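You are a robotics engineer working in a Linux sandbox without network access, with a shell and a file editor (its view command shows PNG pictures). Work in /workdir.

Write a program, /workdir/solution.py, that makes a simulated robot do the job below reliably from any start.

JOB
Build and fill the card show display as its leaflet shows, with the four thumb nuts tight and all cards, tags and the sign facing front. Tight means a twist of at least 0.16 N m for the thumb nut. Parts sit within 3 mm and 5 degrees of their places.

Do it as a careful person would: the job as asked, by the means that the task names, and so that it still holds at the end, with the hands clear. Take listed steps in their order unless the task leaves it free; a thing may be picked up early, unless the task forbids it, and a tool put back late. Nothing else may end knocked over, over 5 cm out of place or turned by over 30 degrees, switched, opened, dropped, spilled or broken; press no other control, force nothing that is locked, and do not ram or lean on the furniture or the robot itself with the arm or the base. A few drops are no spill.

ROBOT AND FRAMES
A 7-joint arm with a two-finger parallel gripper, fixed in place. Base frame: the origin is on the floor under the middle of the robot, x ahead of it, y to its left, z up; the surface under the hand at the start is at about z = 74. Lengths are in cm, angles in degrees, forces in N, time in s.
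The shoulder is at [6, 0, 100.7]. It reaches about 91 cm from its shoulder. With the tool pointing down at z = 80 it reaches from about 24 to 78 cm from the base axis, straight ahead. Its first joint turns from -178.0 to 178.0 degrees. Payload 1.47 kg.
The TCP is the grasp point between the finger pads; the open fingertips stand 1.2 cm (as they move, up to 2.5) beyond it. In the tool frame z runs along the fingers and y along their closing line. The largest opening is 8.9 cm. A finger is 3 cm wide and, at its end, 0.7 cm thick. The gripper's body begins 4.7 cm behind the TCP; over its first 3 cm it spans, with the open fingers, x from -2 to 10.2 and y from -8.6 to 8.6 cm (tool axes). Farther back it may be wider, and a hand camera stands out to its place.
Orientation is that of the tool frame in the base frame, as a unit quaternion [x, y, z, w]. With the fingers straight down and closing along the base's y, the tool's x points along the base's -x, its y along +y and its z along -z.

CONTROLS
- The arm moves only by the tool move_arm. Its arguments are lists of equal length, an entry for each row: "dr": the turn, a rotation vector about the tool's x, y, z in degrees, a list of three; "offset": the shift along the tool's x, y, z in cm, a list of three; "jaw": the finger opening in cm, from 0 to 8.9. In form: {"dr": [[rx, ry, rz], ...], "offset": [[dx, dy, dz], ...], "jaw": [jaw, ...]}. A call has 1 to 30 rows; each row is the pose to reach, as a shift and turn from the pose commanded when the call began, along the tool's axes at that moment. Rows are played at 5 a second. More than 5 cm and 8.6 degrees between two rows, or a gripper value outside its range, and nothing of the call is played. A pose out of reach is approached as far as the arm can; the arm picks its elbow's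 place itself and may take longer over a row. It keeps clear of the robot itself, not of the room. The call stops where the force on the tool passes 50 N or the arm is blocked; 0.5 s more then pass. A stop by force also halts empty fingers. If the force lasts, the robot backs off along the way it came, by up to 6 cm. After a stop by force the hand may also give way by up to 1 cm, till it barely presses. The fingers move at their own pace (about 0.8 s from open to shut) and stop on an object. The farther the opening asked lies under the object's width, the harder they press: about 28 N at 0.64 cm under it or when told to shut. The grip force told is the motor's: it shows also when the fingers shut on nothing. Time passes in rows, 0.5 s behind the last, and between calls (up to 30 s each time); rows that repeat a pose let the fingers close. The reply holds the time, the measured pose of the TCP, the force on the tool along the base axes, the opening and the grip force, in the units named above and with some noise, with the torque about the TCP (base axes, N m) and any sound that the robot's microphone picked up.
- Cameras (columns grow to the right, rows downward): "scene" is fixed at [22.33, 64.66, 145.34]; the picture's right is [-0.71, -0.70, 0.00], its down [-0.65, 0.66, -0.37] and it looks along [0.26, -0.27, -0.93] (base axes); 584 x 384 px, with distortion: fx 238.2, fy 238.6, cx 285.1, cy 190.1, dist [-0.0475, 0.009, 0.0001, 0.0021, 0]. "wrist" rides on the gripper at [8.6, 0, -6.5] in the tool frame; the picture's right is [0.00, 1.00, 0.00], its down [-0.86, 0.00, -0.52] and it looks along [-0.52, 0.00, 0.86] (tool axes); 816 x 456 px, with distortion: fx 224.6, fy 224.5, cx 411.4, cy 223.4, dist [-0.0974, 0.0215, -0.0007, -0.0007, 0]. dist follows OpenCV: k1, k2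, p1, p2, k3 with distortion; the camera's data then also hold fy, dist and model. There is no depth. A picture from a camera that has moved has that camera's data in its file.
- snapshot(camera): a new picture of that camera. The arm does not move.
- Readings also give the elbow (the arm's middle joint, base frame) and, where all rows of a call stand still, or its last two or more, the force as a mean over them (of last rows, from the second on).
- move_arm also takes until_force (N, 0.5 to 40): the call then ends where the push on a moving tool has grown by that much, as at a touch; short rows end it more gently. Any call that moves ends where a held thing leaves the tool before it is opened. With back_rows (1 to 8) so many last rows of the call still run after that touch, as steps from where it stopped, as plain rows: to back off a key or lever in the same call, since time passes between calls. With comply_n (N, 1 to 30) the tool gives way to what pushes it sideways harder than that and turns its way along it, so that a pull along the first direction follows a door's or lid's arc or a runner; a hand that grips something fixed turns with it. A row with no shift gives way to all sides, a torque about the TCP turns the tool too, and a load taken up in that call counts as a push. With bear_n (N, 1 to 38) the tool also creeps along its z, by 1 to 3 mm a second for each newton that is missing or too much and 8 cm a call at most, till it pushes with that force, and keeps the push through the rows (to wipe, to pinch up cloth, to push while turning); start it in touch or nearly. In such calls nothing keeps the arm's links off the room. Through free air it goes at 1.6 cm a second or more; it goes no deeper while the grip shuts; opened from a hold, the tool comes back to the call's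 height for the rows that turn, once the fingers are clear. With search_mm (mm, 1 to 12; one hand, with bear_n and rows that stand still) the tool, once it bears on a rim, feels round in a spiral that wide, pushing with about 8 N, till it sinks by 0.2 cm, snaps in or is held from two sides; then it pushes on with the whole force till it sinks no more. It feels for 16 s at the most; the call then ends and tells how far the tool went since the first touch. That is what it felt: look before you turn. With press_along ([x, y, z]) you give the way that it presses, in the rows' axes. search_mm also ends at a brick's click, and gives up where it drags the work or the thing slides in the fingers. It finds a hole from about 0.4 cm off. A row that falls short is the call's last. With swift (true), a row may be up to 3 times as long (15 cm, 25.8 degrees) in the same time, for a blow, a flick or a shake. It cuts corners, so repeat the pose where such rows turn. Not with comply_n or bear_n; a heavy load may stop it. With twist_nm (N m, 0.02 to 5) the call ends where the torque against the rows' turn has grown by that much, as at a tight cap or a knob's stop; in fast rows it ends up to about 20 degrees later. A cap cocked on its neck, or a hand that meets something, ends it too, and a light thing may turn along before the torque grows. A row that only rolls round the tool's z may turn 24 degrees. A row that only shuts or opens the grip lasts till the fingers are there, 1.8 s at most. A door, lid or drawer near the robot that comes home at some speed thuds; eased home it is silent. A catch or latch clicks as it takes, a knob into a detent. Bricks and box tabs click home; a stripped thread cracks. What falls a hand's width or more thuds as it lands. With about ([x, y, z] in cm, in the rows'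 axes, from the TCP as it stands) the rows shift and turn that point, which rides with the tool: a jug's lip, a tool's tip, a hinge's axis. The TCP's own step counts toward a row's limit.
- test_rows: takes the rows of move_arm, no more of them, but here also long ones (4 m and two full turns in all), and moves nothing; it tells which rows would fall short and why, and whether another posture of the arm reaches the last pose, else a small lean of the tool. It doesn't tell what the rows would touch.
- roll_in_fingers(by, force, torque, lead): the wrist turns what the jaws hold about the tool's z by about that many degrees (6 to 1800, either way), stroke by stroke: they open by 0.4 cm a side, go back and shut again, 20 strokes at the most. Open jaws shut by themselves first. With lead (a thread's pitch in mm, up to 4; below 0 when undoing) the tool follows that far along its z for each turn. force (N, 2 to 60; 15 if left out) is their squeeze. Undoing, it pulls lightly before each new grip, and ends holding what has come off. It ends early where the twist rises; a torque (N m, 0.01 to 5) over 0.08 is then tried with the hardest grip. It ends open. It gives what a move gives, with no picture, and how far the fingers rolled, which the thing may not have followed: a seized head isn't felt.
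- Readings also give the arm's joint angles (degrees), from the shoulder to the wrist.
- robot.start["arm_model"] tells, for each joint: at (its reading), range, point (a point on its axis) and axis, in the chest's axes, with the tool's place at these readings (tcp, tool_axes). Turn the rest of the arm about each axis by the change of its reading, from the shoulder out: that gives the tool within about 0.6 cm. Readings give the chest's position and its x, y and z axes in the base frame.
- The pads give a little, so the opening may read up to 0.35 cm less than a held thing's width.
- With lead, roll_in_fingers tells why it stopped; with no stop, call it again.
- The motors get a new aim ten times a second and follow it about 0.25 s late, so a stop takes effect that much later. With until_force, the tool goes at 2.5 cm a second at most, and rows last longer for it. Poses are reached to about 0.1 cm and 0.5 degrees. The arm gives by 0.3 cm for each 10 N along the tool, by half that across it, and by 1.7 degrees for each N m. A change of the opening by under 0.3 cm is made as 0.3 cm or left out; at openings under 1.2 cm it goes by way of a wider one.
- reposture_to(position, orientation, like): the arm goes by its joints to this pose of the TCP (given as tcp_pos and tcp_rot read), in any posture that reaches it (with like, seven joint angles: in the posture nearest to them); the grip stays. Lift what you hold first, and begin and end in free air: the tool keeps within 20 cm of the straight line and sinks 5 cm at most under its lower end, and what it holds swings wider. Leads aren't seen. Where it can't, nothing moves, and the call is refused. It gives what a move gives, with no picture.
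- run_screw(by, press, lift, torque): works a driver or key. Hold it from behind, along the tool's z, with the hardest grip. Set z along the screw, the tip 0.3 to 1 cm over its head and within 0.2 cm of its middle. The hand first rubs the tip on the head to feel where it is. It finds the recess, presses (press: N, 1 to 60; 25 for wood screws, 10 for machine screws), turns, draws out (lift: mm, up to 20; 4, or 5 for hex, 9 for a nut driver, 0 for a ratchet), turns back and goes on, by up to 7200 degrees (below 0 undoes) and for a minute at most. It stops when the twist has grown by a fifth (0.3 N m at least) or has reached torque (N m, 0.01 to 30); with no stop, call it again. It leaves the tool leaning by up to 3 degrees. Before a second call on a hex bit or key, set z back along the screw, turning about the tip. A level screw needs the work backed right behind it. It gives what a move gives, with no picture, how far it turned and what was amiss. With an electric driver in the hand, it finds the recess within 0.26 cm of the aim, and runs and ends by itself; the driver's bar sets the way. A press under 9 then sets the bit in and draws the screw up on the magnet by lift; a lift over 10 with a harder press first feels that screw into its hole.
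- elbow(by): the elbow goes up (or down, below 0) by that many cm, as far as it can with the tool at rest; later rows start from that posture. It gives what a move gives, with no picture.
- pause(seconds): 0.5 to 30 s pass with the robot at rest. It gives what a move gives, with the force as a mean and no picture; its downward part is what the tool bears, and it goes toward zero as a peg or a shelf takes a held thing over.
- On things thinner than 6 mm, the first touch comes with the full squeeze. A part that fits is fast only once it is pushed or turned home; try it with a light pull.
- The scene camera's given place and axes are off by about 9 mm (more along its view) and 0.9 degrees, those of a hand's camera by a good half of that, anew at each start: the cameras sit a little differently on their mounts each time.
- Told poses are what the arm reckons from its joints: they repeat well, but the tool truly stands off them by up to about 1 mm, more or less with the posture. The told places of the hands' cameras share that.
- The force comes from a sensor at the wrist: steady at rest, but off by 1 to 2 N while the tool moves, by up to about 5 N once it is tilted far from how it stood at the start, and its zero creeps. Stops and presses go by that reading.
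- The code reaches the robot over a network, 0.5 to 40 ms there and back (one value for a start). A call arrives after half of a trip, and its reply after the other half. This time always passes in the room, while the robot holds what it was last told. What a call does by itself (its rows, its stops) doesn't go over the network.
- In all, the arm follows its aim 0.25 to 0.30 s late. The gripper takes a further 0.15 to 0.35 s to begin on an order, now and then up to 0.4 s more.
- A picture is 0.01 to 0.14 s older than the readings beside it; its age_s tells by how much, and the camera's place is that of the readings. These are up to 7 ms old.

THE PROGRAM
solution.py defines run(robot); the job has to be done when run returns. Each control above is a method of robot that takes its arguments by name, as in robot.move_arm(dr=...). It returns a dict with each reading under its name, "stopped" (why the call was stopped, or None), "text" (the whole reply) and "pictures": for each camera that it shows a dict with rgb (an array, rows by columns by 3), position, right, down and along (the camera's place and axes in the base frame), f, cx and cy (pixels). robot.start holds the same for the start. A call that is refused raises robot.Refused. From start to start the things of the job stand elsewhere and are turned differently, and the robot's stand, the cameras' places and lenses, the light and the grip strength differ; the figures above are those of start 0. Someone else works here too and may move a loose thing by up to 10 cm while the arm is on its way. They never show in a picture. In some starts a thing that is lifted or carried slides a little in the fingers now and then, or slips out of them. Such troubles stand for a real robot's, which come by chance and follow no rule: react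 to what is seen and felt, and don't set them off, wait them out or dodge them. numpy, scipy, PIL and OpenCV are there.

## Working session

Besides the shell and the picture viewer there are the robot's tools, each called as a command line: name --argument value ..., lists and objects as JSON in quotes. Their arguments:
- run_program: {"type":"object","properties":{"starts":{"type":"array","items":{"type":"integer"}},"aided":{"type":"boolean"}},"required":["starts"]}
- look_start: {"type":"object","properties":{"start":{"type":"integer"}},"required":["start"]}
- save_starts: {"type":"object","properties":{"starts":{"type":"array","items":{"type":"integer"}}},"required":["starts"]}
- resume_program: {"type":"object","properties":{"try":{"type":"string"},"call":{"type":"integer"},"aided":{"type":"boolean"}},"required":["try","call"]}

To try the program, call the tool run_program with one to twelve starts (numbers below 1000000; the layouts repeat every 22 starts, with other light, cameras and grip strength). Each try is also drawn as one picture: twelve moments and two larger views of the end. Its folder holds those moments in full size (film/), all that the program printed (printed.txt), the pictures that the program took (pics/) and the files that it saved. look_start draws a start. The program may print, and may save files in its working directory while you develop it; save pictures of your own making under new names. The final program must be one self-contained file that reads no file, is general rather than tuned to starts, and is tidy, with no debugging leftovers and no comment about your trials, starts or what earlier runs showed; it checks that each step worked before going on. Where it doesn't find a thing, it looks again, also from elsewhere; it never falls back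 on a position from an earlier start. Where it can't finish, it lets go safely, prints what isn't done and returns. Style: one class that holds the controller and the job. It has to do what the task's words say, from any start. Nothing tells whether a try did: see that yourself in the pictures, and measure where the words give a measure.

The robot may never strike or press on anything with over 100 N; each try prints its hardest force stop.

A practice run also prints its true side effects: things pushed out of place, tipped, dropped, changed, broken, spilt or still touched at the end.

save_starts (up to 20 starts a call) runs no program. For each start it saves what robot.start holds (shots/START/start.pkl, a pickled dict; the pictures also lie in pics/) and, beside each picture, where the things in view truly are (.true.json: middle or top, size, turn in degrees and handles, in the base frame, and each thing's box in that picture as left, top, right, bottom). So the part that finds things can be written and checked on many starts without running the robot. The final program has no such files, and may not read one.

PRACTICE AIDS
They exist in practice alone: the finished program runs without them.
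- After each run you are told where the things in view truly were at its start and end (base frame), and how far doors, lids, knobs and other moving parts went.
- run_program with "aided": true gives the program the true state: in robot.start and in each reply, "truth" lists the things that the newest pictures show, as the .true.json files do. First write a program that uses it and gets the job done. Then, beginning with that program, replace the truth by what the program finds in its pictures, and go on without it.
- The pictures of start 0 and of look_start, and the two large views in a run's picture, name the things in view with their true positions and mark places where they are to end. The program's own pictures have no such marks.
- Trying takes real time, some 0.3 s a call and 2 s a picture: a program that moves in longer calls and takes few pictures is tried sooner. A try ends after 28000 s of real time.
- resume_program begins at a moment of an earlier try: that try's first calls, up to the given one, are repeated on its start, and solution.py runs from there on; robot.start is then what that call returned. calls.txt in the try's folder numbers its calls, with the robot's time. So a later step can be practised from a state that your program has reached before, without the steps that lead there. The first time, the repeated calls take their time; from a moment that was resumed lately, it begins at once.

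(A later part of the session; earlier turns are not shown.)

```bash
cd /workdir && md5sum solution.py dev/clean_045.py && diff -r src dev/src_045 | head -400; wc -l src/*
```

```text
5705c389f2eff10c73752ea4ec148b8f  solution.py
5705c389f2eff10c73752ea4ec148b8f  dev/clean_045.py
diff -r src/10_head.py dev/src_045/10_head.py
68c68
< # Taking hold: the fingertips' height, the axes and boxes that the jaws may span, drags, and how a part may lie rolled.
---
> # Taking hold: the fingertips' height, the axes and boxes that the jaws may span, and how far a part may lie rolled.
70,78c70,71
< GRIP_AXES = {"side": (0, 1), "rail": (1,), "nut": (0, 1, 2), "card": (0, 1), "tag": (0, 1, 2), "sign": (1, 2)}
< CORES = {
<     ("nut", 0): ((-1.25, -0.5, 0.5), (1.25, 0.5, 1.5)),
<     ("nut", 1): ((-0.35, -0.8, 0.0), (0.35, 0.8, 0.5)),
<     ("nut", 2): ((-0.55, -0.55, 0.0), (0.55, 0.55, 1.5)),
<     ("side", 0): ((1.5, -0.6, 3.6), (4.5, 0.6, 7.6)),
<     ("side", 1): ((1.5, -0.6, 3.6), (4.5, 0.6, 7.6)),
< }
< DRAG_LENGTHS = (0.4, 1.0, 1.7, 2.5, 3.5, 5.0, 7.5, 11.0)
---
> GRIP_AXES = {"side": (0, 1), "rail": (1,), "nut": (0,), "card": (0, 1), "tag": (0, 1, 2), "sign": (1, 2)}
> CORES = {"nut": ((-1.25, -0.5, 0.5), (1.25, 0.5, 1.5)), "side": ((1.5, -0.6, 3.6), (4.5, 0.6, 7.6))}
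diff -r src/65_detour.py dev/src_045/65_detour.py
5a6
>         low, high = np.array(CORES.get(part.kind, part.shape.boxes[0]))
9d9
<             low, high = np.array(CORES.get((part.kind, axis), part.shape.boxes[0]))
13c13
<             ticks[axis], across = [(low + high)[axis] / 2], int(axis == 0)
---
>             ticks[axis] = [(low + high)[axis] / 2]
22c22
<                 if len(touched) < 16 or part.kind == "nut" and np.ptp(touched[:, across]) < 1.7 * high[across]:
---
>                 if len(touched) < 16 or part.kind == "nut" and np.ptp(touched[:, 1]) < 0.85:
35,39c35,37
<         """The two places on a tray or the plinth with the most room for a part."""
<         x, y, top = tray.shape.boxes[0, 1]
<         grid = np.stack(np.meshgrid(np.arange(-x - 0.5, x + 1.0, 0.5), np.arange(-y - 0.5, y + 1.0, 0.5), top), -1)
<         grid = grid[:, :, 0]
<         bare = np.abs(self.heights(self.carry(tray.pose, grid), part) - self.table - top) < 0.3
---
>         """The two places on a tray with the most room for a part."""
>         grid = np.stack(np.meshgrid(np.arange(-12.5, 12.6, 0.5), np.arange(-15.5, 15.6, 0.5), TRAY_TOP), -1)[:, :, 0]
>         bare = np.abs(self.heights(self.carry(tray.pose, grid), part) - self.table - TRAY_TOP) < 0.3
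55c53
<         for tray in map(self.named.get, STATIONS if part.kind == "side" else STATIONS[1:]):
---
>         for tray in map(self.named.get, STATIONS[1:]):
68,95d65
<     def margin(self, point):
<         """How far a point is inside the outline round the plinth and the trays, where the table is sure to be."""
<         outline = np.vstack([self.carry(t.pose, t.shape.edges[:, :3]) for t in map(self.named.get, STATIONS)])
<         return cv2.pointPolygonTest(cv2.convexHull(outline[:, :2].astype(np.float32)), tuple(point[:2].tolist()), True)
< 
<     def pressing_tools(self, part, point):
<         """Costs and free poses of the shut hand on a point, best first; a leaning hand presses with its rim."""
<         square, options = self.yaw_of(self.named["plinth"].pose), []
<         leans = [(pitch, 0.0) for pitch in (0.0, 15.0, -15.0, 30.0, -30.0)] + [(0.0, 20.0), (0.0, -20.0)]
<         for heading, (pitch, roll) in itertools.product(range(0, 360, 30), leans):
<             tool = (self.hand(point, square + heading, pitch) @ self.pose(roll=roll)
<                     @ self.pose(1.3 * np.sign(pitch), -0.7 * np.sign(roll), -self.fingertip(0.0)))
<             options.append((self.lean(tool) / 5.0 + self.strain(self.shifted(tool, 0.3 * Z), part, 0.0), tool))
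<         return sorted((option for option in options if np.isfinite(option[0])), key=lambda option: option[0])
< 
<     def drag_moves(self, part, point):
<         """Costs and stepwise motions of drags that stay on the table; some turn the part square to the plinth."""
<         plinth, moves = self.named["plinth"].pose, []
<         askew = self.wrap(4.0 * (self.yaw_of(plinth) - self.yaw_of(part.pose))) / 4.0
<         turns = (0.0, askew) if part.kind in FLAT and abs(askew) > 5.0 else (0.0,)
<         for turn, heading, length in itertools.product(turns, np.arange(0.0, 360.0, 22.5), DRAG_LENGTHS):
<             shift = length * (plinth @ self.pose(yaw=heading))[:3, 0]
<             if self.margin(point + shift) >= min(1.5, self.margin(point)):
<                 moves.append((25.0 + 0.3 * length + 0.2 * abs(turn), np.array([
<                     self.pose(*point + share * shift, share * turn) @ self.pose(*-point)
<                     for share in np.linspace(0.0, 1.0, 8)])))
<         return moves
< 
97c67
<         """Where the shut fingers can drag a part that lies low and level, and their first and last pose."""
---
>         """Where the shut fingers can drag a part that lies low and level, and their pose on it."""
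100c70
<         if height > 2.5 or np.abs(part.pose[2, 1:3]).max() < 0.8:
---
>         if height > 2.3 or np.abs(part.pose[2, 1:3]).max() < 0.8:
103,104c73,74
<         point = self.carry(part.pose, middle)
<         level = self.pose(yaw=self.yaw_of(part.pose), roll=90.0 * quarters)
---
>         point, yaw = self.carry(part.pose, middle), self.yaw_of(part.pose)
>         level = self.pose(yaw=yaw, roll=90.0 * quarters)
106,121c76,90
<         tools, drags = self.pressing_tools(part, point + height / 2 * Z), []
<         for fee, way in self.drag_moves(part, point):
<             ground = self.heights(self.carry(way[-1] @ level, outline), part)
<             drop = ground.max() + height / 2 - point[2]
<             if drop > 0.1 or (ground > ground.max() - 0.05).mean() < 0.7:
<                 continue
<             gaps = self.room(part, self.pose(z=drop + 0.1) @ way @ level)
<             if (gaps < np.minimum(0.0, np.maximum.accumulate(gaps)) - 0.05).any():
<                 continue
<             for cost, tool in tools:
<                 if self.clearance(self.pose(z=0.3) @ way @ tool, 0.0, but=[part]).min() > 0.15:
<                     cost += self.strain(self.pose(z=drop + 0.3) @ way[-1] @ tool, part, 0.0)
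<                     if np.isfinite(cost):
<                         drags.append(SimpleNamespace(cost=fee + cost, tool=tool, motion=way[-1],
<                                                      pose=self.pose(z=drop) @ way[-1] @ level))
<                         break
---
>         tools = [self.hand(point + height / 2 * Z, yaw + heading, tilt) @ self.pose(z=-self.fingertip(0.0))
>                  for heading in range(0, 360, 90) for tilt in (0.0, 20.0)]
>         strains = [self.strain(self.shifted(tool, 0.6 * Z), part, 0.0) + 5.0 * abs(tool[2, 0]) for tool in tools]
>         drags = []
>         for heading, length in itertools.product(range(0, 360, 45), (1.0, 1.5, 2.0, 2.5, 3.5, 5.0)):
>             shift = length * self.pose(yaw=yaw + heading)[:3, 0]
>             ground = self.heights(self.carry(level, outline) + shift, part)
>             drop = (ground.max() + height / 2 - point[2]) * Z
>             way = [self.shifted(level, share * shift + drop + 0.1 * Z) for share in np.linspace(0.0, 1.0, 8)]
>             gaps = self.room(part, way)
>             if drop[2] < 0.1 and (ground > ground.max() - 0.05).mean() > 0.7 and np.diff(gaps).min() > -0.02:
>                 cost, best = min((strain + self.strain(self.shifted(tool, shift + drop + 0.6 * Z), part, 0.0), number)
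>                                  for number, (strain, tool) in enumerate(zip(strains, tools)))
>                 drags.append(SimpleNamespace(cost=25.0 + cost, pose=self.shifted(level, shift + drop),
>                                              tool=tools[best], shift=shift))
127,130c96,97
<         self.travel(way.tool @ self.pose(z=-4.0))
<         if self.move(self.shifted(way.tool, 0.8 * Z), 0.4, until_force=3.0):
<             raise RuntimeError("the fingers met something")
<         if not self.slide(-1.8 * Z, 0.1, until_force=3.0):
---
>         self.travel(self.shifted(way.tool, 3.0 * Z))
>         if not self.slide(-4.0 * Z, 0.1, until_force=3.0):
132,134c99,101
<         self.move(way.motion @ self.aim, 0.25, bear_n=3.5, press_along=(-self.aim[2, :3]).tolist())
<         self.log("  dragged", self.between(way.tool, way.motion @ way.tool), self.lean(way.tool), self.between(way.motion @ way.tool, self.tool()), *self.fm())
<         self.move(self.within_reach(self.aim @ self.pose(z=-4.0)), 1.0)
---
>         self.slide(way.shift, 0.25, bear_n=3.5)
>         self.log("  dragged", self.between(self.shifted(way.tool, way.shift), self.tool()), *self.fm())
>         self.slide(3.0 * Z, 1.0)
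183c150
<         starts = [SimpleNamespace(cost=0.0, pose=pose, tool=None) for pose in self.twins(part.kind, part.pose)]
---
>         starts = [SimpleNamespace(cost=0.0, pose=pose, tool=None) for pose in self.twins(part.kind, part.pose)[::3]]
226c193
<         lying = self.stood("rail", roll=90.0 * quarters)
---
>         lying, tray = self.stood("rail", roll=90.0 * quarters), self.named["kit tray"]
234,239c201,204
<         edges = [(self.named[name], self.pose(yaw=along + yaw) @ self.pose(y=y))
<                  for name, along, reach in (("kit tray", 90.0, 11.5), ("plinth", 0.0, 7.5))
<                  for yaw in (0.0, 180.0) for y in np.arange(-reach, reach + 0.1, 0.5)]
<         for way, (tray, edge) in itertools.product({1: (-1.0,), -1: (1.0,)}.get(quarters, (1.0, -1.0)), edges):
<             top = self.heights(self.carry(tray.pose @ edge, line), rail).max()
<             edge = self.shifted(edge, (top - tray.pose[2, 3]) * Z)
---
>         for way, yaw, x in itertools.product({1: (-1.0,), -1: (1.0,)}.get(quarters, (1.0, -1.0)),
>                                              (90.0, -90.0), np.arange(-11.5, 11.6, 0.5)):
>             edge = self.pose(x, yaw=yaw)
>             edge[2, 3] = self.heights(self.carry(tray.pose @ edge, line), rail).max() - tray.pose[2, 3]
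243c208
<             if edge[2, 3] < 2.4 and self.room(rail, ends).min() > 0.4:
---
>             if edge[2, 3] < 2.2 and self.room(rail, ends).min() > 0.4:
245,247c210,211
<                 fee = 5.0 * (edge[2, 3] - TRAY_TOP) + 10.0 * (under.max() < top - 0.3)
<                 rest = SimpleNamespace(tray=tray, pose=tilted, depth=0.0)
<                 options += [(grasp.cost + fee + self.detour_strain(rail, tray.pose @ tilted, grasp), grasp, rest)
---
>                 fee = 5.0 * (edge[2, 3] - TRAY_TOP) + 10.0 * (under.max() < tray.pose[2, 3] + edge[2, 3] - 0.3)
>                 options += [(grasp.cost + fee + self.detour_strain(rail, tray.pose @ tilted, grasp), grasp, tilted)
249c213
<         cost, grasp, rest = min(options, key=lambda option: option[0], default=(np.inf, None, None))
---
>         cost, grasp, pose = min(options, key=lambda option: option[0], default=(np.inf, None, None))
252,253c216,217
<         self.log("  tipping", quarters, cost, rest.tray.name, self.between(np.eye(4), rest.pose), sum(np.isfinite(o[0]) for o in options))
<         return SimpleNamespace(pose=rail.pose, tool=None), grasp, rest
---
>         self.log("  tipping", quarters, cost, self.between(np.eye(4), pose), sum(np.isfinite(o[0]) for o in options))
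>         return SimpleNamespace(pose=rail.pose, tool=None), grasp, SimpleNamespace(tray=tray, pose=pose, depth=0.0)
   200 src/10_head.py
   217 src/20_shapes.py
   240 src/30_motion.py
   236 src/40_vision.py
   253 src/50_find.py
   260 src/55_lost.py
   487 src/60_hand.py
   263 src/65_detour.py
   134 src/70_job.py
     4 src/90_run.py
  2294 total
```

```bash
cd /workdir && cat src/65_detour.py
```

```text
    # ------------------------------------------------------------------ detours
    # A part that no usual grasp takes to its seat is first set down elsewhere, turned as needed.

    def odd_grasps(self, part):
        """Ways to hold a part between any two opposite faces, at any angle."""
        own, grasps = [(part.shape.boxes, np.eye(4))], []
        pad = np.stack(np.meshgrid(np.arange(-1.475, 1.5, 0.05), 0.0, np.arange(-2.975, 0.0, 0.05)), -1).reshape(-1, 3)
        for axis in GRIP_AXES[part.kind]:
            low, high = np.array(CORES.get((part.kind, axis), part.shape.boxes[0]))
            width, (closing, first, second) = (high - low)[axis], np.roll(np.eye(3), -axis, axis=0)
            ticks = [np.r_[a - 0.7, np.linspace(a + 0.06, b - 0.06, 2 + (b - a > 0.9)), b + 0.7] if b - a < 1.6
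                     else np.linspace(a + 0.3, b - 0.3, 7) for a, b in zip(low, high)]
            ticks[axis], across = [(low + high)[axis] / 2], int(axis == 0)
            opening = np.clip(width + 0.9, 1.8, OPEN)
            hands = [[(self.hand_boxes(gap), self.pose(z=-back))] for gap, back in ((width + 0.1, 0.0), (opening, 2.5))]
            for angle, corner, side in itertools.product(np.radians(range(0, 360, 15)), itertools.product(*ticks),
                                                         (1.5, -1.5)):
                tips, ahead = np.eye(4), np.cos(angle) * first + np.sin(angle) * second
                tips[:3] = np.c_[np.cross(closing, ahead), closing, ahead, corner + side * np.cross(closing, ahead)]
                points = self.carry(tips, pad)
                touched = points[((points > low) & (points < high)).all(1)]
                if len(touched) < 16 or part.kind == "nut" and np.ptp(touched[:, across]) < 1.7 * high[across]:
                    continue
                lever = norm(touched.mean(0) - self.weight_point(part))
                if part.kind == "rail" and lever > 4.0:
                    continue
                shallow = part.kind == "nut" and len(touched) < 120
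                cost = 6.0 + 20.0 / np.sqrt(len(touched)) + 0.4 * lever + 40.0 * shallow
                poses = [tips @ self.pose(z=-self.fingertip(width), yaw=yaw) for yaw in (0.0, 180.0)]
                grasps += [SimpleNamespace(cost=cost, pose=pose, width=width, opening=opening) for pose in poses
                           if all(self.gaps([pose], hand, own)[0] > 0.02 for hand in hands)]
        return grasps

    def free_spots(self, tray, part):
        """The two places on a tray or the plinth with the most room for a part."""
        x, y, top = tray.shape.boxes[0, 1]
        grid = np.stack(np.meshgrid(np.arange(-x - 0.5, x + 1.0, 0.5), np.arange(-y - 0.5, y + 1.0, 0.5), top), -1)
        grid = grid[:, :, 0]
        bare = np.abs(self.heights(self.carry(tray.pose, grid), part) - self.table - top) < 0.3
        room, spots = cv2.distanceTransform(bare.astype(np.uint8), cv2.DIST_L2, 5), []
        for _ in range(2):
            spots.append(grid.reshape(-1, 3)[room.argmax()])
            room[norm(grid - spots[-1], axis=2) < 7.0] = 0.0
        return spots

    def rests(self, part):
        """Where a part can be left: on which tray, in which pose there, and how deep in a slot."""
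        rests = []
        slot_kinds = [(part.kind, 0.0)] + [("tag", 90.0), ("tag", -90.0)] * (part.kind == "sign")
        for (kind, pitch), yaw in itertools.product(slot_kinds, (0.0, 180.0)):
            tray, slots = self.free_slots(kind, part)
            rests += [SimpleNamespace(tray=tray, pose=slot @ self.stood(part.kind, yaw=yaw, pitch=pitch),
                                      depth=HOLDER_DEPTH[kind]) for slot in slots]
        rolls = {"nut": (0.0, 90.0), "rail": (0.0,)}.get(part.kind, (90.0, -90.0))
        for tray in map(self.named.get, STATIONS if part.kind == "side" else STATIONS[1:]):
            for spot, roll, yaw in itertools.product(self.free_spots(tray, part), rolls, range(0, 360, 45)):
                pose = self.pose(*spot + 0.3 * (part.kind == "nut") * Z) @ self.stood(part.kind, yaw=yaw, roll=roll)
                lifted = self.shifted(tray.pose @ pose, 0.7 * Z)
                if self.room(part, [lifted])[0] > 0.5:
                    rests.append(SimpleNamespace(tray=tray, pose=pose, depth=0.0))
        return rests

    @staticmethod
    def quarters(part):
        """By how many quarter turns a part lies rolled over."""
        return round(np.degrees(np.arctan2(*part.pose[2, 1:3])) / 90.0)

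    def margin(self, point):
        """How far a point is inside the outline round the plinth and the trays, where the table is sure to be."""
        outline = np.vstack([self.carry(t.pose, t.shape.edges[:, :3]) for t in map(self.named.get, STATIONS)])
        return cv2.pointPolygonTest(cv2.convexHull(outline[:, :2].astype(np.float32)), tuple(point[:2].tolist()), True)

    def pressing_tools(self, part, point):
        """Costs and free poses of the shut hand on a point, best first; a leaning hand presses with its rim."""
        square, options = self.yaw_of(self.named["plinth"].pose), []
        leans = [(pitch, 0.0) for pitch in (0.0, 15.0, -15.0, 30.0, -30.0)] + [(0.0, 20.0), (0.0, -20.0)]
        for heading, (pitch, roll) in itertools.product(range(0, 360, 30), leans):
            tool = (self.hand(point, square + heading, pitch) @ self.pose(roll=roll)
                    @ self.pose(1.3 * np.sign(pitch), -0.7 * np.sign(roll), -self.fingertip(0.0)))
            options.append((self.lean(tool) / 5.0 + self.strain(self.shifted(tool, 0.3 * Z), part, 0.0), tool))
        return sorted((option for option in options if np.isfinite(option[0])), key=lambda option: option[0])

    def drag_moves(self, part, point):
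        """Costs and stepwise motions of drags that stay on the table; some turn the part square to the plinth."""
        plinth, moves = self.named["plinth"].pose, []
        askew = self.wrap(4.0 * (self.yaw_of(plinth) - self.yaw_of(part.pose))) / 4.0
        turns = (0.0, askew) if part.kind in FLAT and abs(askew) > 5.0 else (0.0,)
        for turn, heading, length in itertools.product(turns, np.arange(0.0, 360.0, 22.5), DRAG_LENGTHS):
            shift = length * (plinth @ self.pose(yaw=heading))[:3, 0]
            if self.margin(point + shift) >= min(1.5, self.margin(point)):
                moves.append((25.0 + 0.3 * length + 0.2 * abs(turn), np.array([
                    self.pose(*point + share * shift, share * turn) @ self.pose(*-point)
                    for share in np.linspace(0.0, 1.0, 8)])))
        return moves

    def drags(self, part):
        """Where the shut fingers can drag a part that lies low and level, and their first and last pose."""
        quarters = self.quarters(part)
        height = SIZES[part.kind][2 - quarters % 2]
        if height > 2.5 or np.abs(part.pose[2, 1:3]).max() < 0.8:
            return []
        middle, outline = self.weight_point(part), part.shape.edges[:, :3]
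        point = self.carry(part.pose, middle)
        level = self.pose(yaw=self.yaw_of(part.pose), roll=90.0 * quarters)
        level = self.shifted(level, point - self.carry(level, middle))
        tools, drags = self.pressing_tools(part, point + height / 2 * Z), []
        for fee, way in self.drag_moves(part, point):
            ground = self.heights(self.carry(way[-1] @ level, outline), part)
            drop = ground.max() + height / 2 - point[2]
            if drop > 0.1 or (ground > ground.max() - 0.05).mean() < 0.7:
                continue
            gaps = self.room(part, self.pose(z=drop + 0.1) @ way @ level)
            if (gaps < np.minimum(0.0, np.maximum.accumulate(gaps)) - 0.05).any():
                continue
            for cost, tool in tools:
                if self.clearance(self.pose(z=0.3) @ way @ tool, 0.0, but=[part]).min() > 0.15:
                    cost += self.strain(self.pose(z=drop + 0.3) @ way[-1] @ tool, part, 0.0)
                    if np.isfinite(cost):
                        drags.append(SimpleNamespace(cost=fee + cost, tool=tool, motion=way[-1],
                                                     pose=self.pose(z=drop) @ way[-1] @ level))
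                        break
        return drags

    def drag(self, part, way):
        """Drags a lying part into the open with the shut fingers."""
        self.jaw = 0.0
        self.travel(way.tool @ self.pose(z=-4.0))
        if self.move(self.shifted(way.tool, 0.8 * Z), 0.4, until_force=3.0):
            raise RuntimeError("the fingers met something")
        if not self.slide(-1.8 * Z, 0.1, until_force=3.0):
            raise RuntimeError("it isn't felt where it is seen")
        self.move(way.motion @ self.aim, 0.25, bear_n=3.5, press_along=(-self.aim[2, :3]).tolist())
        self.log("  dragged", self.between(way.tool, way.motion @ way.tool), self.lean(way.tool), self.between(way.motion @ way.tool, self.tool()), *self.fm())
        self.move(self.within_reach(self.aim @ self.pose(z=-4.0)), 1.0)
        part.pose, self.lost = way.pose, part

    def lean_costs(self, tools):
        """A rough cost of many tool poses, from how they lean; infinite near the table."""
        lean, roll = self.lean(tools), np.degrees(np.abs(tools[..., 2, 1]))
        boxes = self.hand_boxes(OPEN)[[0, 1, -3, -1]]
        boxes[:2, :, 1] = 0.0
        upward = tools[..., 2, None, None, :3]
        lowest = tools[..., 2, 3] + (upward * boxes).min(-2).sum(-1).min(-1)
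        possible = (lean < 76.0) & (roll < 35.0) & (lowest > self.table)
        return np.where(possible, (lean / 30.0) ** 2 + (roll / 12.0) ** 2, np.inf)

    def has_room(self, part, pose, grasp):
        """Whether the open hand gets to a part at some pose, and away again."""
        tools = [self.shifted(pose @ grasp.pose, 0.08 * Z) @ self.pose(z=-back) for back in (0.0, 3.0, 7.0)]
        return (self.clearance(tools, grasp.opening, but=[part]) > (0.1, 0.3, 0.3)).all()

    def detour_strain(self, part, pose, grasp):
        if not self.has_room(part, pose, grasp):
            return np.inf
        return self.strain(self.shifted(pose @ grasp.pose, 0.08 * Z), part, grasp.opening, grasp.width)

    @staticmethod
    def cheapest_chain(costs, fees, finish):
        """Pairs of place and grasp, taking and leaving in turn, from a start to a rest with a finish.

        The first rows of costs are the rests, one for each finish; the others are the starts.
        """
        rests, arrivals, value = len(finish), [], finish
        for _ in range(3):
            arrivals.append(costs[:rests] + value[:, None])
            departures = (costs + arrivals[-1].min(0) + fees).min(1)
            value = np.minimum(finish, departures[:rests])
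        place, chain = rests + departures[rests:].argmin(), []
        for arrival in arrivals[::-1] if np.isfinite(departures[place]) else ():
            onward = costs[place] + arrival.min(0) + fees
            if chain and finish[place] <= onward.min():
                break
            chain += [(place, onward.argmin()), (arrival[:, onward.argmin()].argmin(), onward.argmin())]
            place = chain[-1][0]
        return chain

    def plan_detour(self, part, seats):
        """The start, first grasp and first rest (None for a seat) of the cheapest chain to a seat.

        Strains are worked out only for the chain that looks best, till one holds up or none is left.
        """
        grasps, rests = self.grasps(part.kind) + self.odd_grasps(part), self.rests(part)
        starts = [SimpleNamespace(cost=0.0, pose=pose, tool=None) for pose in self.twins(part.kind, part.pose)]
        starts += self.drags(part)
        poses = [rest.tray.pose @ rest.pose for rest in rests]
        finish = np.array([self.best_grasp(part, seats, pose)[0] for pose in poses] + [0.0] * len(seats))
        poses = np.array(poses + seats + [start.pose for start in starts])
        costs = self.lean_costs(poses[:, None] @ np.array([grasp.pose for grasp in grasps])) + 2.0
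        costs[len(rests):len(finish)] += [15.0 if grasp.width == SIZES[part.kind][1] else np.inf for grasp in grasps]
        costs[len(finish):] += [[start.cost] for start in starts]
        fees = np.array([grasp.cost for grasp in grasps]) + 10.0 + self.dice.random(len(grasps))
        checked, letdowns = set(), np.zeros(len(poses))
        while len(finish) and (chain := self.cheapest_chain(costs, fees, finish)):
            if checked.issuperset(chain):
                self.log("  plan", len(checked), *["%d:%.1f+%.0f w%.1f l%d" % (p, costs[p, g], fees[g], grasps[g].width, np.degrees(np.arcsin((poses[p] @ grasps[g].pose)[2, 0]))) for p, g in chain], finish[chain[-1][0]])
                (start, grasp), (rest, _) = chain[:2]
                return starts[start - len(finish)], grasps[grasp], rests[rest] if rest < len(rests) else None
            for place, grasp in set(chain) - checked:
                checked.add((place, grasp))
                costs[place, grasp] += self.detour_strain(part, poses[place], grasps[grasp]) - 2.0
                letdowns[place] += np.isinf(costs[place, grasp])
                if np.isinf(costs[place, grasp]) and letdowns[place] == 20:
                    costs[place] = [cost if np.isfinite(cost) and self.has_room(part, poses[place], other) else np.inf
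                                    for cost, other in zip(costs[place], grasps)]
        return None

    def make_room(self, fallen):
        """Picks up the nearest part in a holder that has a free slot farther from a fallen one."""
        point = self.carry(fallen.pose, self.weight_point(fallen))
        stock = [t for t in self.standing(fallen) if t.carrier is self.named["card tray"]]
        for part in sorted(stock, key=lambda t: norm(t.pose[:3, 3] - point)):
            tray, slots = self.free_slots(part.kind, part)
            depth, distance = HOLDER_DEPTH[part.kind], norm(part.pose[:3, 3] - point)
            for slot in sorted(slots, key=lambda slot: -norm((tray.pose @ slot)[:3, 3] - point)):
                pose, grasp = tray.pose @ slot, self.best_grasp(part, [tray.pose @ slot])[1]
                free = self.room(part, [self.shifted(pose, (depth + 0.5) * Z)])[0] > 0.3
                if distance < min(15.0, norm(pose[:3, 3] - point) - 1.0) and free and grasp is not None:
                    self.log("  make room", part.name, slot[:3, 3])
                    self.detour = SimpleNamespace(tray=tray, pose=slot, depth=depth)
                    return self.pick(part, grasp)
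        raise RuntimeError("it can't be grasped where it is")

    def plan_tipping(self, rail):
        """A start, a grasp and a rest past the tipping point that roll a rail onward, or None."""
        quarters = self.quarters(rail)
        lying = self.stood("rail", roll=90.0 * quarters)
        width, height = SIZES["rail"][1:][::(-1) ** abs(quarters)]
        grasps = [SimpleNamespace(cost=abs(x), width=width, opening=width + 1.0, pose=inv(lying)
                                  @ self.hand((x, 0.0, height - 1.1 + self.fingertip(width)), heading))
                  for x in (0.0, 2.5, -2.5) for heading in (0.0, 180.0)]
        for grasp in grasps:
            grasp.cost += self.detour_strain(rail, rail.pose, grasp)
        line, options = np.outer(np.linspace(-14.0, 14.0, 15), X), []
        edges = [(self.named[name], self.pose(yaw=along + yaw) @ self.pose(y=y))
                 for name, along, reach in (("kit tray", 90.0, 11.5), ("plinth", 0.0, 7.5))
                 for yaw in (0.0, 180.0) for y in np.arange(-reach, reach + 0.1, 0.5)]
        for way, (tray, edge) in itertools.product({1: (-1.0,), -1: (1.0,)}.get(quarters, (1.0, -1.0)), edges):
            top = self.heights(self.carry(tray.pose @ edge, line), rail).max()
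            edge = self.shifted(edge, (top - tray.pose[2, 3]) * Z)
            tilted, fallen = (edge @ self.pose(roll=way * angle) @ self.pose(y=way * width / 2) @ lying
                              for angle in (np.degrees(np.arctan2(width, height)) + 7.0, 90.0))
            ends = [self.shifted(tray.pose @ pose, 0.6 * Z) for pose in (tilted, fallen)]
            if edge[2, 3] < 2.4 and self.room(rail, ends).min() > 0.4:
                under = self.heights(self.carry(tray.pose @ edge, line - way * (height / 2 + 0.7) * Y), rail)
                fee = 5.0 * (edge[2, 3] - TRAY_TOP) + 10.0 * (under.max() < top - 0.3)
                rest = SimpleNamespace(tray=tray, pose=tilted, depth=0.0)
                options += [(grasp.cost + fee + self.detour_strain(rail, tray.pose @ tilted, grasp), grasp, rest)
                            for grasp in sorted(grasps, key=lambda grasp: grasp.cost)[:3]]
        cost, grasp, rest = min(options, key=lambda option: option[0], default=(np.inf, None, None))
        if np.isinf(cost):
            return None
        self.log("  tipping", quarters, cost, rest.tray.name, self.between(np.eye(4), rest.pose), sum(np.isfinite(o[0]) for o in options))
        return SimpleNamespace(pose=rail.pose, tool=None), grasp, rest

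    def put(self, rest):
        """Sets the held part down on a rest; where it has come to lie is then to be seen."""
        seat = self.hover(lambda: rest.tray.pose @ rest.pose, rest.tray, rest.depth)
        if rest.depth:
            self.slot_in(seat, rest.depth, rest.depth - 0.5)
        elif not self.slide(-5.0 * Z, 0.1, until_force=3.0):
            raise RuntimeError("the tray isn't felt")
        self.drop_hold()
```

```bash
cd /workdir && cat src/10_head.py && cat src/70_job.py
```

```text
"""Builds and fills the card show display as its leaflet shows.

Lengths are in cm, angles in degrees, poses are 4 x 4 matrices. Every part is a small model of
edges and boxes. Its origin is the middle of its foot, x runs along it, z is up, and its front
faces -y. The models are fitted to pictures of the hand camera, both where the parts stand and
while they are held, so each part is aimed at its seat from what one picture shows of the two.
"""
import contextlib
import itertools
from types import SimpleNamespace

import cv2
import numpy as np
from numpy.linalg import inv, norm
from scipy import fft
from scipy.optimize import linear_sum_assignment
from scipy.spatial.transform import Rotation

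X, Y, Z = np.eye(3)
TROUBLES = (RuntimeError, ValueError, LookupError)

# The robot. Span and fold bound the wrist's distance from the shoulder.
OPEN = 8.9
ARM_SPAN = 64.0
ARM_FOLD = 24.0
STEEP = 35.0
SURVEY_HEIGHT = 110.0
FINGER_EDGES = (
    ((1.4, 0.25, -0.03), (1.4, 0.85, -0.03), (0, 0, 1)),
    ((-1.1, 0.0, -0.15), (1.0, 0.0, -0.17), (0, -1, 0)),
    ((-1.42, 0.0, -0.4), (-1.42, 0.0, -3.4), (0, -1, 0)),
    ((1.4, 0.84, -0.2), (1.4, 0.84, -1.5), (0, 1, 0)),
    ((1.4, 0.94, -2.0), (1.4, 0.95, -3.8), (0, 1, 0)),
)

# The kit's measures; holders are places on the trays.
TABLE = 74.0
TRAY_TOP = 0.9
PLINTH_TOP = 2.2
LEAFLET_LEAN = 28.5
STATIONS = ("plinth", "card tray", "kit tray")
FLAT = ("card", "tag", "sign")
SIZES = {
    "plinth": (30.0, 20.0, 2.2), "side": (9.0, 1.2, 7.6), "rail": (28.4, 2.8, 2.2),
    "nut": (2.5, 2.5, 1.5), "card": (8.0, 0.6, 13.6), "tag": (3.4, 0.3, 4.2), "sign": (11.0, 0.3, 3.0),
}
STUDS = ((-3.0, 3.6), (3.0, 7.6))
STUD_LENGTH = 3.2
STUD_SPAN = 12.8
HOLDERS = {
    "card": [(-6.2, -11.5 + 4.6 * i) for i in range(6)], "tag": [(5.8, -11.5 + 6.0 * i) for i in range(3)],
    "sign": [(5.6, 8.5)], "side": [(-2.0, -7.0), (-2.0, 7.0)],
}
HOLDER_DEPTH = {"side": 1.2, "card": 1.6, "tag": 1.2, "sign": 1.2}
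COLOURS = {
    "red card": (135, 48, 43), "blue card": (37, 47, 85), "yellow card": (149, 127, 29),
    "green card": (49, 102, 55), "purple card": (85, 55, 115), "orange card": (128, 73, 35),
    "teal tag": (65, 115, 95), "pink tag": (183, 115, 125), "white tag": (178, 168, 152),
    "sign": (178, 165, 124), "side": (42, 38, 32), "rail": (138, 120, 82), "nut": (141, 112, 48),
}

# What tells how a flat part is turned: the shares of its height, front and back, that bear print or a card's colour.
LEVELS = np.linspace(0.08, 0.92, 29)
PRINT = {"tag": ((0.35, 0.87), (0.0, 0.0)), "sign": ((0.48, 0.9), (0.0, 0.0)), "card": ((0.15, 0.95), (0.68, 0.8))}
CARD_TINT = ((0.38, 0.79), (0.66, 0.79))
PAPER = 190.0

# Taking hold: the fingertips' height, the axes and boxes that the jaws may span, drags, and how a part may lie rolled.
GRIP_HEIGHT = {"tag": 1.7, "sign": 1.5}
GRIP_AXES = {"side": (0, 1), "rail": (1,), "nut": (0, 1, 2), "card": (0, 1), "tag": (0, 1, 2), "sign": (1, 2)}
CORES = {
    ("nut", 0): ((-1.25, -0.5, 0.5), (1.25, 0.5, 1.5)),
    ("nut", 1): ((-0.35, -0.8, 0.0), (0.35, 0.8, 0.5)),
    ("nut", 2): ((-0.55, -0.55, 0.0), (0.55, 0.55, 1.5)),
    ("side", 0): ((1.5, -0.6, 3.6), (4.5, 0.6, 7.6)),
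    ("side", 1): ((1.5, -0.6, 3.6), (4.5, 0.6, 7.6)),
}
DRAG_LENGTHS = (0.4, 1.0, 1.7, 2.5, 3.5, 5.0, 7.5, 11.0)
LYING = {"nut": (0.0, 48.0, 90.0, 180.0), "rail": (0.0, 90.0, -90.0, 180.0)}

# Fitting in: how high over its seat a part meets its slot or stud, how low it counts as home, and where to feel.
ENTRY = {"side": 1.4, "rail": 3.2, "nut": 1.0, "card": 1.6, "tag": 1.0, "sign": 1.0}
HOME = {"rail": 1.0, "nut": 0.75}
RIM_ASIDE = {"side": 0.8, "nut": 0.55, "card": 0.7, "tag": 0.7, "sign": 0.7}
TAPS = sorted(itertools.product(0.12 * np.arange(5, -6, -1), (0.0, 0.1, -0.1, 0.2, -0.2)),
              key=lambda tap: np.hypot(tap[0] / 0.15, tap[1] / 0.1))
RAIL_TAPS = sorted(itertools.product(0.12 * np.arange(3, -4, -1), (0.0, 0.1, -0.1), (0.0, 0.4, -0.4)),
                   key=lambda tap: norm(np.divide(tap, (0.15, 0.1, 0.38))))[:25]
EDGE_TAPS = [(0.0, 0.12 * step) for step in sorted(range(-8, 9), key=abs)]
NUT_TWIST = 0.22
PROOF_TWIST = 0.18

# The slots' play lets flat parts lean: where they are left, what is good, and what will still do.
PLAY = 0.12
RESTING_LEAN = {"card": 0.1, "tag": 1.1, "sign": 1.1}
GOOD_LEAN = {"card": 1.15, "tag": 2.6, "sign": 1.7}
LEAN_LIMIT = {"card": 2.1, "tag": 3.8, "sign": 3.2}

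# The leaflet's steps: the part, its kind, what carries it, and its x and y there.
STEPS = (
    ("left side", "side", "plinth", -STUD_SPAN, 4.2),
    ("right side", "side", "plinth", STUD_SPAN, 4.2),
    ("lower rail", "rail", "plinth", 0.0, 1.2),
    ("lower left nut", "nut", "lower rail", -STUD_SPAN, 0.0),
    ("lower right nut", "nut", "lower rail", STUD_SPAN, 0.0),
    ("upper rail", "rail", "plinth", 0.0, 7.2),
    ("upper left nut", "nut", "upper rail", -STUD_SPAN, 0.0),
    ("upper right nut", "nut", "upper rail", STUD_SPAN, 0.0),
    ("white tag", "tag", "plinth", 0.0, -4.5),
    ("pink tag", "tag", "lower rail", 0.0, 0.0),
    ("teal tag", "tag", "upper rail", 0.0, 0.0),
    ("sign", "sign", "plinth", 0.0, -8.2),
    ("blue card", "card", "plinth", 6.5, -4.5),
    ("red card", "card", "plinth", -6.5, -4.5),
    ("green card", "card", "lower rail", 6.5, 0.0),
    ("yellow card", "card", "lower rail", -6.5, 0.0),
    ("orange card", "card", "upper rail", 6.5, 0.0),
    ("purple card", "card", "upper rail", -6.5, 0.0),
)


class DisplayBuilder:
    """The controller and the job. A step that can't go on raises RuntimeError."""

    def __init__(self, robot):
        self.robot = robot
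        self.now = robot.start
        self.jaw = OPEN
        self.table = TABLE
        self.shapes = self.make_shapes()
        self.things = []
        self.named = {}
        self.held = None
        self.lost = None
        self.grip = None
        self.width = 0.0
        self.detour = None
        self.unreached = []
        self.disturbed = False
        self.mount_error = np.eye(4)
        self.dice = np.random.default_rng(1)
        self.read_arm(robot.start)
        self.aim = self.tool()
        self.view = self.make_view(robot.start["pictures"]["wrist"])
        self.mount = inv(self.tool()) @ self.view.told

    # ------------------------------------------------------------------ poses

    @staticmethod
    def pose(x=0.0, y=0.0, z=0.0, yaw=0.0, pitch=0.0, roll=0.0):
        matrix = np.eye(4)
        matrix[:3, :3] = Rotation.from_euler("ZYX", [yaw, pitch, roll], degrees=True).as_matrix()
        matrix[:3, 3] = x, y, z
        return matrix

    @staticmethod
    def twists(steps):
        """Poses for rows of a shift and a rotation vector."""
        steps = np.asarray(steps, float)
        matrices = np.tile(np.eye(4), steps.shape[:-1] + (1, 1))
        matrices[..., :3, :3] = Rotation.from_rotvec(steps[..., 3:], degrees=True).as_matrix()
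        matrices[..., :3, 3] = steps[..., :3]
        return matrices

    @staticmethod
    def between(start, goal):
        """The shift and the rotation vector from one pose to another, in the first one's axes."""
        step = inv(start) @ goal
        return np.r_[step[:3, 3], Rotation.from_matrix(step[:3, :3]).as_rotvec(degrees=True)]

    @staticmethod
    def carry(pose, points):
        return points @ pose[:3, :3].T + pose[:3, 3]

    @staticmethod
    def shifted(pose, shift):
        moved = pose.copy()
        moved[:3, 3] += shift
        return moved

    @staticmethod
    def wrap(angle):
        return (angle + 180.0) % 360.0 - 180.0

    @staticmethod
    def yaw_of(pose):
        return np.degrees(np.arctan2(pose[1, 0], pose[0, 0]))

    def hand(self, point, heading, tilt=0.0):
        """A tool pose that points down, the camera facing heading; tilt lifts the camera."""
        return self.pose(*point, heading, tilt) @ self.pose(pitch=180.0)

    @staticmethod
    def lean(tool):
        return np.degrees(np.arccos(np.clip(-tool[..., 2, 2], -1.0, 1.0)))

    @staticmethod
    def heading_of(tool):
        return np.degrees(np.arctan2(-tool[0, 1], tool[1, 1]))

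    # ------------------------------------------------------------------ the job

    def take_as_placed(self, part, step):
        self.named[step[0]], part.name, part.carrier, part.pose = part, step[0], self.named[step[2]], self.seat(step)
        part.loose = part.kind in FLAT + ("nut",)

    def place(self, step):
        """Puts the held part in its seat and lets go."""
        part, kind = self.held, step[1]
        seat = self.hover(lambda: self.seat(step), self.named[step[2]], ENTRY[kind])
        if kind == "nut":
            self.start_nut(seat)
        elif kind == "rail":
            self.set_rail(seat)
        else:
            self.slot_in(seat, ENTRY[kind])
        self.take_as_placed(part, step)
        if kind in FLAT:
            foot = self.between(part.pose, self.tool() @ self.grip)[1]
            part.pose = part.pose @ self.pose(y=np.clip(0.0, foot - PLAY / 2, foot + PLAY / 2))
        self.release(part, self.width)

    def in_the_way(self, part):
        """Whether a loose part has come to lie on the plinth or on another part."""
        height = self.carry(part.pose, self.weight_point(part))[2] - self.ground(part.pose)
        on_plinth = (np.abs(self.between(self.named["plinth"].pose, part.pose)[:2]) < (15.0, 10.0)).all()
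        return part.carrier is None and (on_plinth or height > 2.0)

    def fetch(self, step):
        """Picks a step's part up, for its seat or else for a detour."""
        name, kind = step[:2]
        if np.abs(self.now["joint angles"])[[2, 4]].max() > 60.0:
            self.unwind(self.bearing(self.tool()))
        seats = [] if kind == "nut" else self.twins(kind, self.seat(step))
        parts = [t for t in self.things if t.kind == kind and t.name in (None, name)]
        if not parts:
            self.lost = self.add_thing(self.new_thing(kind, self.named["kit tray"].pose))
            return
        parts.sort(key=lambda part: (not self.in_the_way(part), self.best_grasp(part, seats)[0]))
        for part in parts:
            grasp, self.detour = self.best_grasp(part, seats)[1], None
            if grasp is not None:
                return self.pick(part, grasp)
            rolled = kind == "rail" and part.pose[2, 2] < 0.7
            plan = self.plan_tipping(part) if rolled else self.plan_detour(part, seats)
            if plan is not None:
                start, grasp, self.detour = plan
                if start.tool is not None:
                    return self.drag(part, start)
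                part.pose = start.pose
                return self.pick(part, grasp)
        self.make_room(parts[0])

    def attempt(self, step):
        """Takes a step on from wherever it stands."""
        for _ in range(20):
            if self.lost is not None:
                self.find_lost(step)
            elif step[0] in self.named:
                part = self.named[step[0]]
                if part.kind == "nut" and part.loose:
                    self.tighten(part)
                return self.inspect(part)
            elif self.held is None:
                self.fetch(step)
            elif self.detour is None:
                self.place(step)
            else:
                self.put(self.detour)
        raise RuntimeError("it doesn't come to stand right")

    def back_off(self):
        """Frees the hand after something went wrong."""
        if self.held is not None:
            return self.draw_out(4.0)
        if self.lost is None:
            self.set_jaw(min(OPEN, self.opening() + 1.2 * (self.jaw == 0.0)))
        self.move(self.within_reach(self.shifted(self.tool(), 4.0 * Z)), 1.0)

    def persist(self, task, action):
        """Carries out an action; where it goes wrong, backs off and takes it up again."""
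        for tries in range(10):
            try:
                if tries:
                    self.back_off()
                return action()
            except TROUBLES as trouble:
                self.log("RETRY", str(trouble) if type(trouble) is RuntimeError else traceback.format_exc(), self.trouble())
                reason = trouble
        raise RuntimeError(f"{task}, {reason}")

    def do(self, step):
        self.log("STEP", step[0])
        self.persist(f"at the {step[0]}", lambda: self.attempt(step))

    def look_over(self):
        """Checks the cards, the tags and the sign again, till a round finds nothing to set right."""
        for _ in range(4):
            self.disturbed = False
            for step in reversed(STEPS):
                if step[1] in FLAT:
                    self.do(step)
            if not self.disturbed:
                return

    def let_go(self):
        """Sets down what the hand holds: on the handiest rest, or else right where it is."""
        part = self.held
        grasp = SimpleNamespace(pose=inv(self.grip), width=self.width, opening=min(OPEN, self.width + 1.0))
        rests = sorted(self.rests(part), key=lambda rest: self.detour_strain(part, rest.tray.pose @ rest.pose, grasp))
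        for rest in rests[:2]:
            with contextlib.suppress(*TROUBLES):
                if self.held is not None:
                    self.put(rest)
        if self.held is not None:
            self.slide((self.table - self.aim[2, 3]) * Z, 0.3, until_force=3.0)
            self.drop_hold()

    def run(self):
        """Takes the leaflet's steps, looks the filled display over and stands clear."""
        try:
            self.persist("while looking round", self.explore)
            for step in STEPS:
                self.do(step)
            self.look_over()
        except RuntimeError as trouble:
            print(f"Stopped: {trouble}.")
        undone = [name for name, *_ in STEPS if name not in self.named or self.named[name].loose]
        print(f"Not done: {', '.join(undone)}." if undone else "The display is built and filled.")
        with contextlib.suppress(*TROUBLES):
            if self.held is not None:
                self.let_go()
        with contextlib.suppress(*TROUBLES):
            self.unwind(25.0)
```

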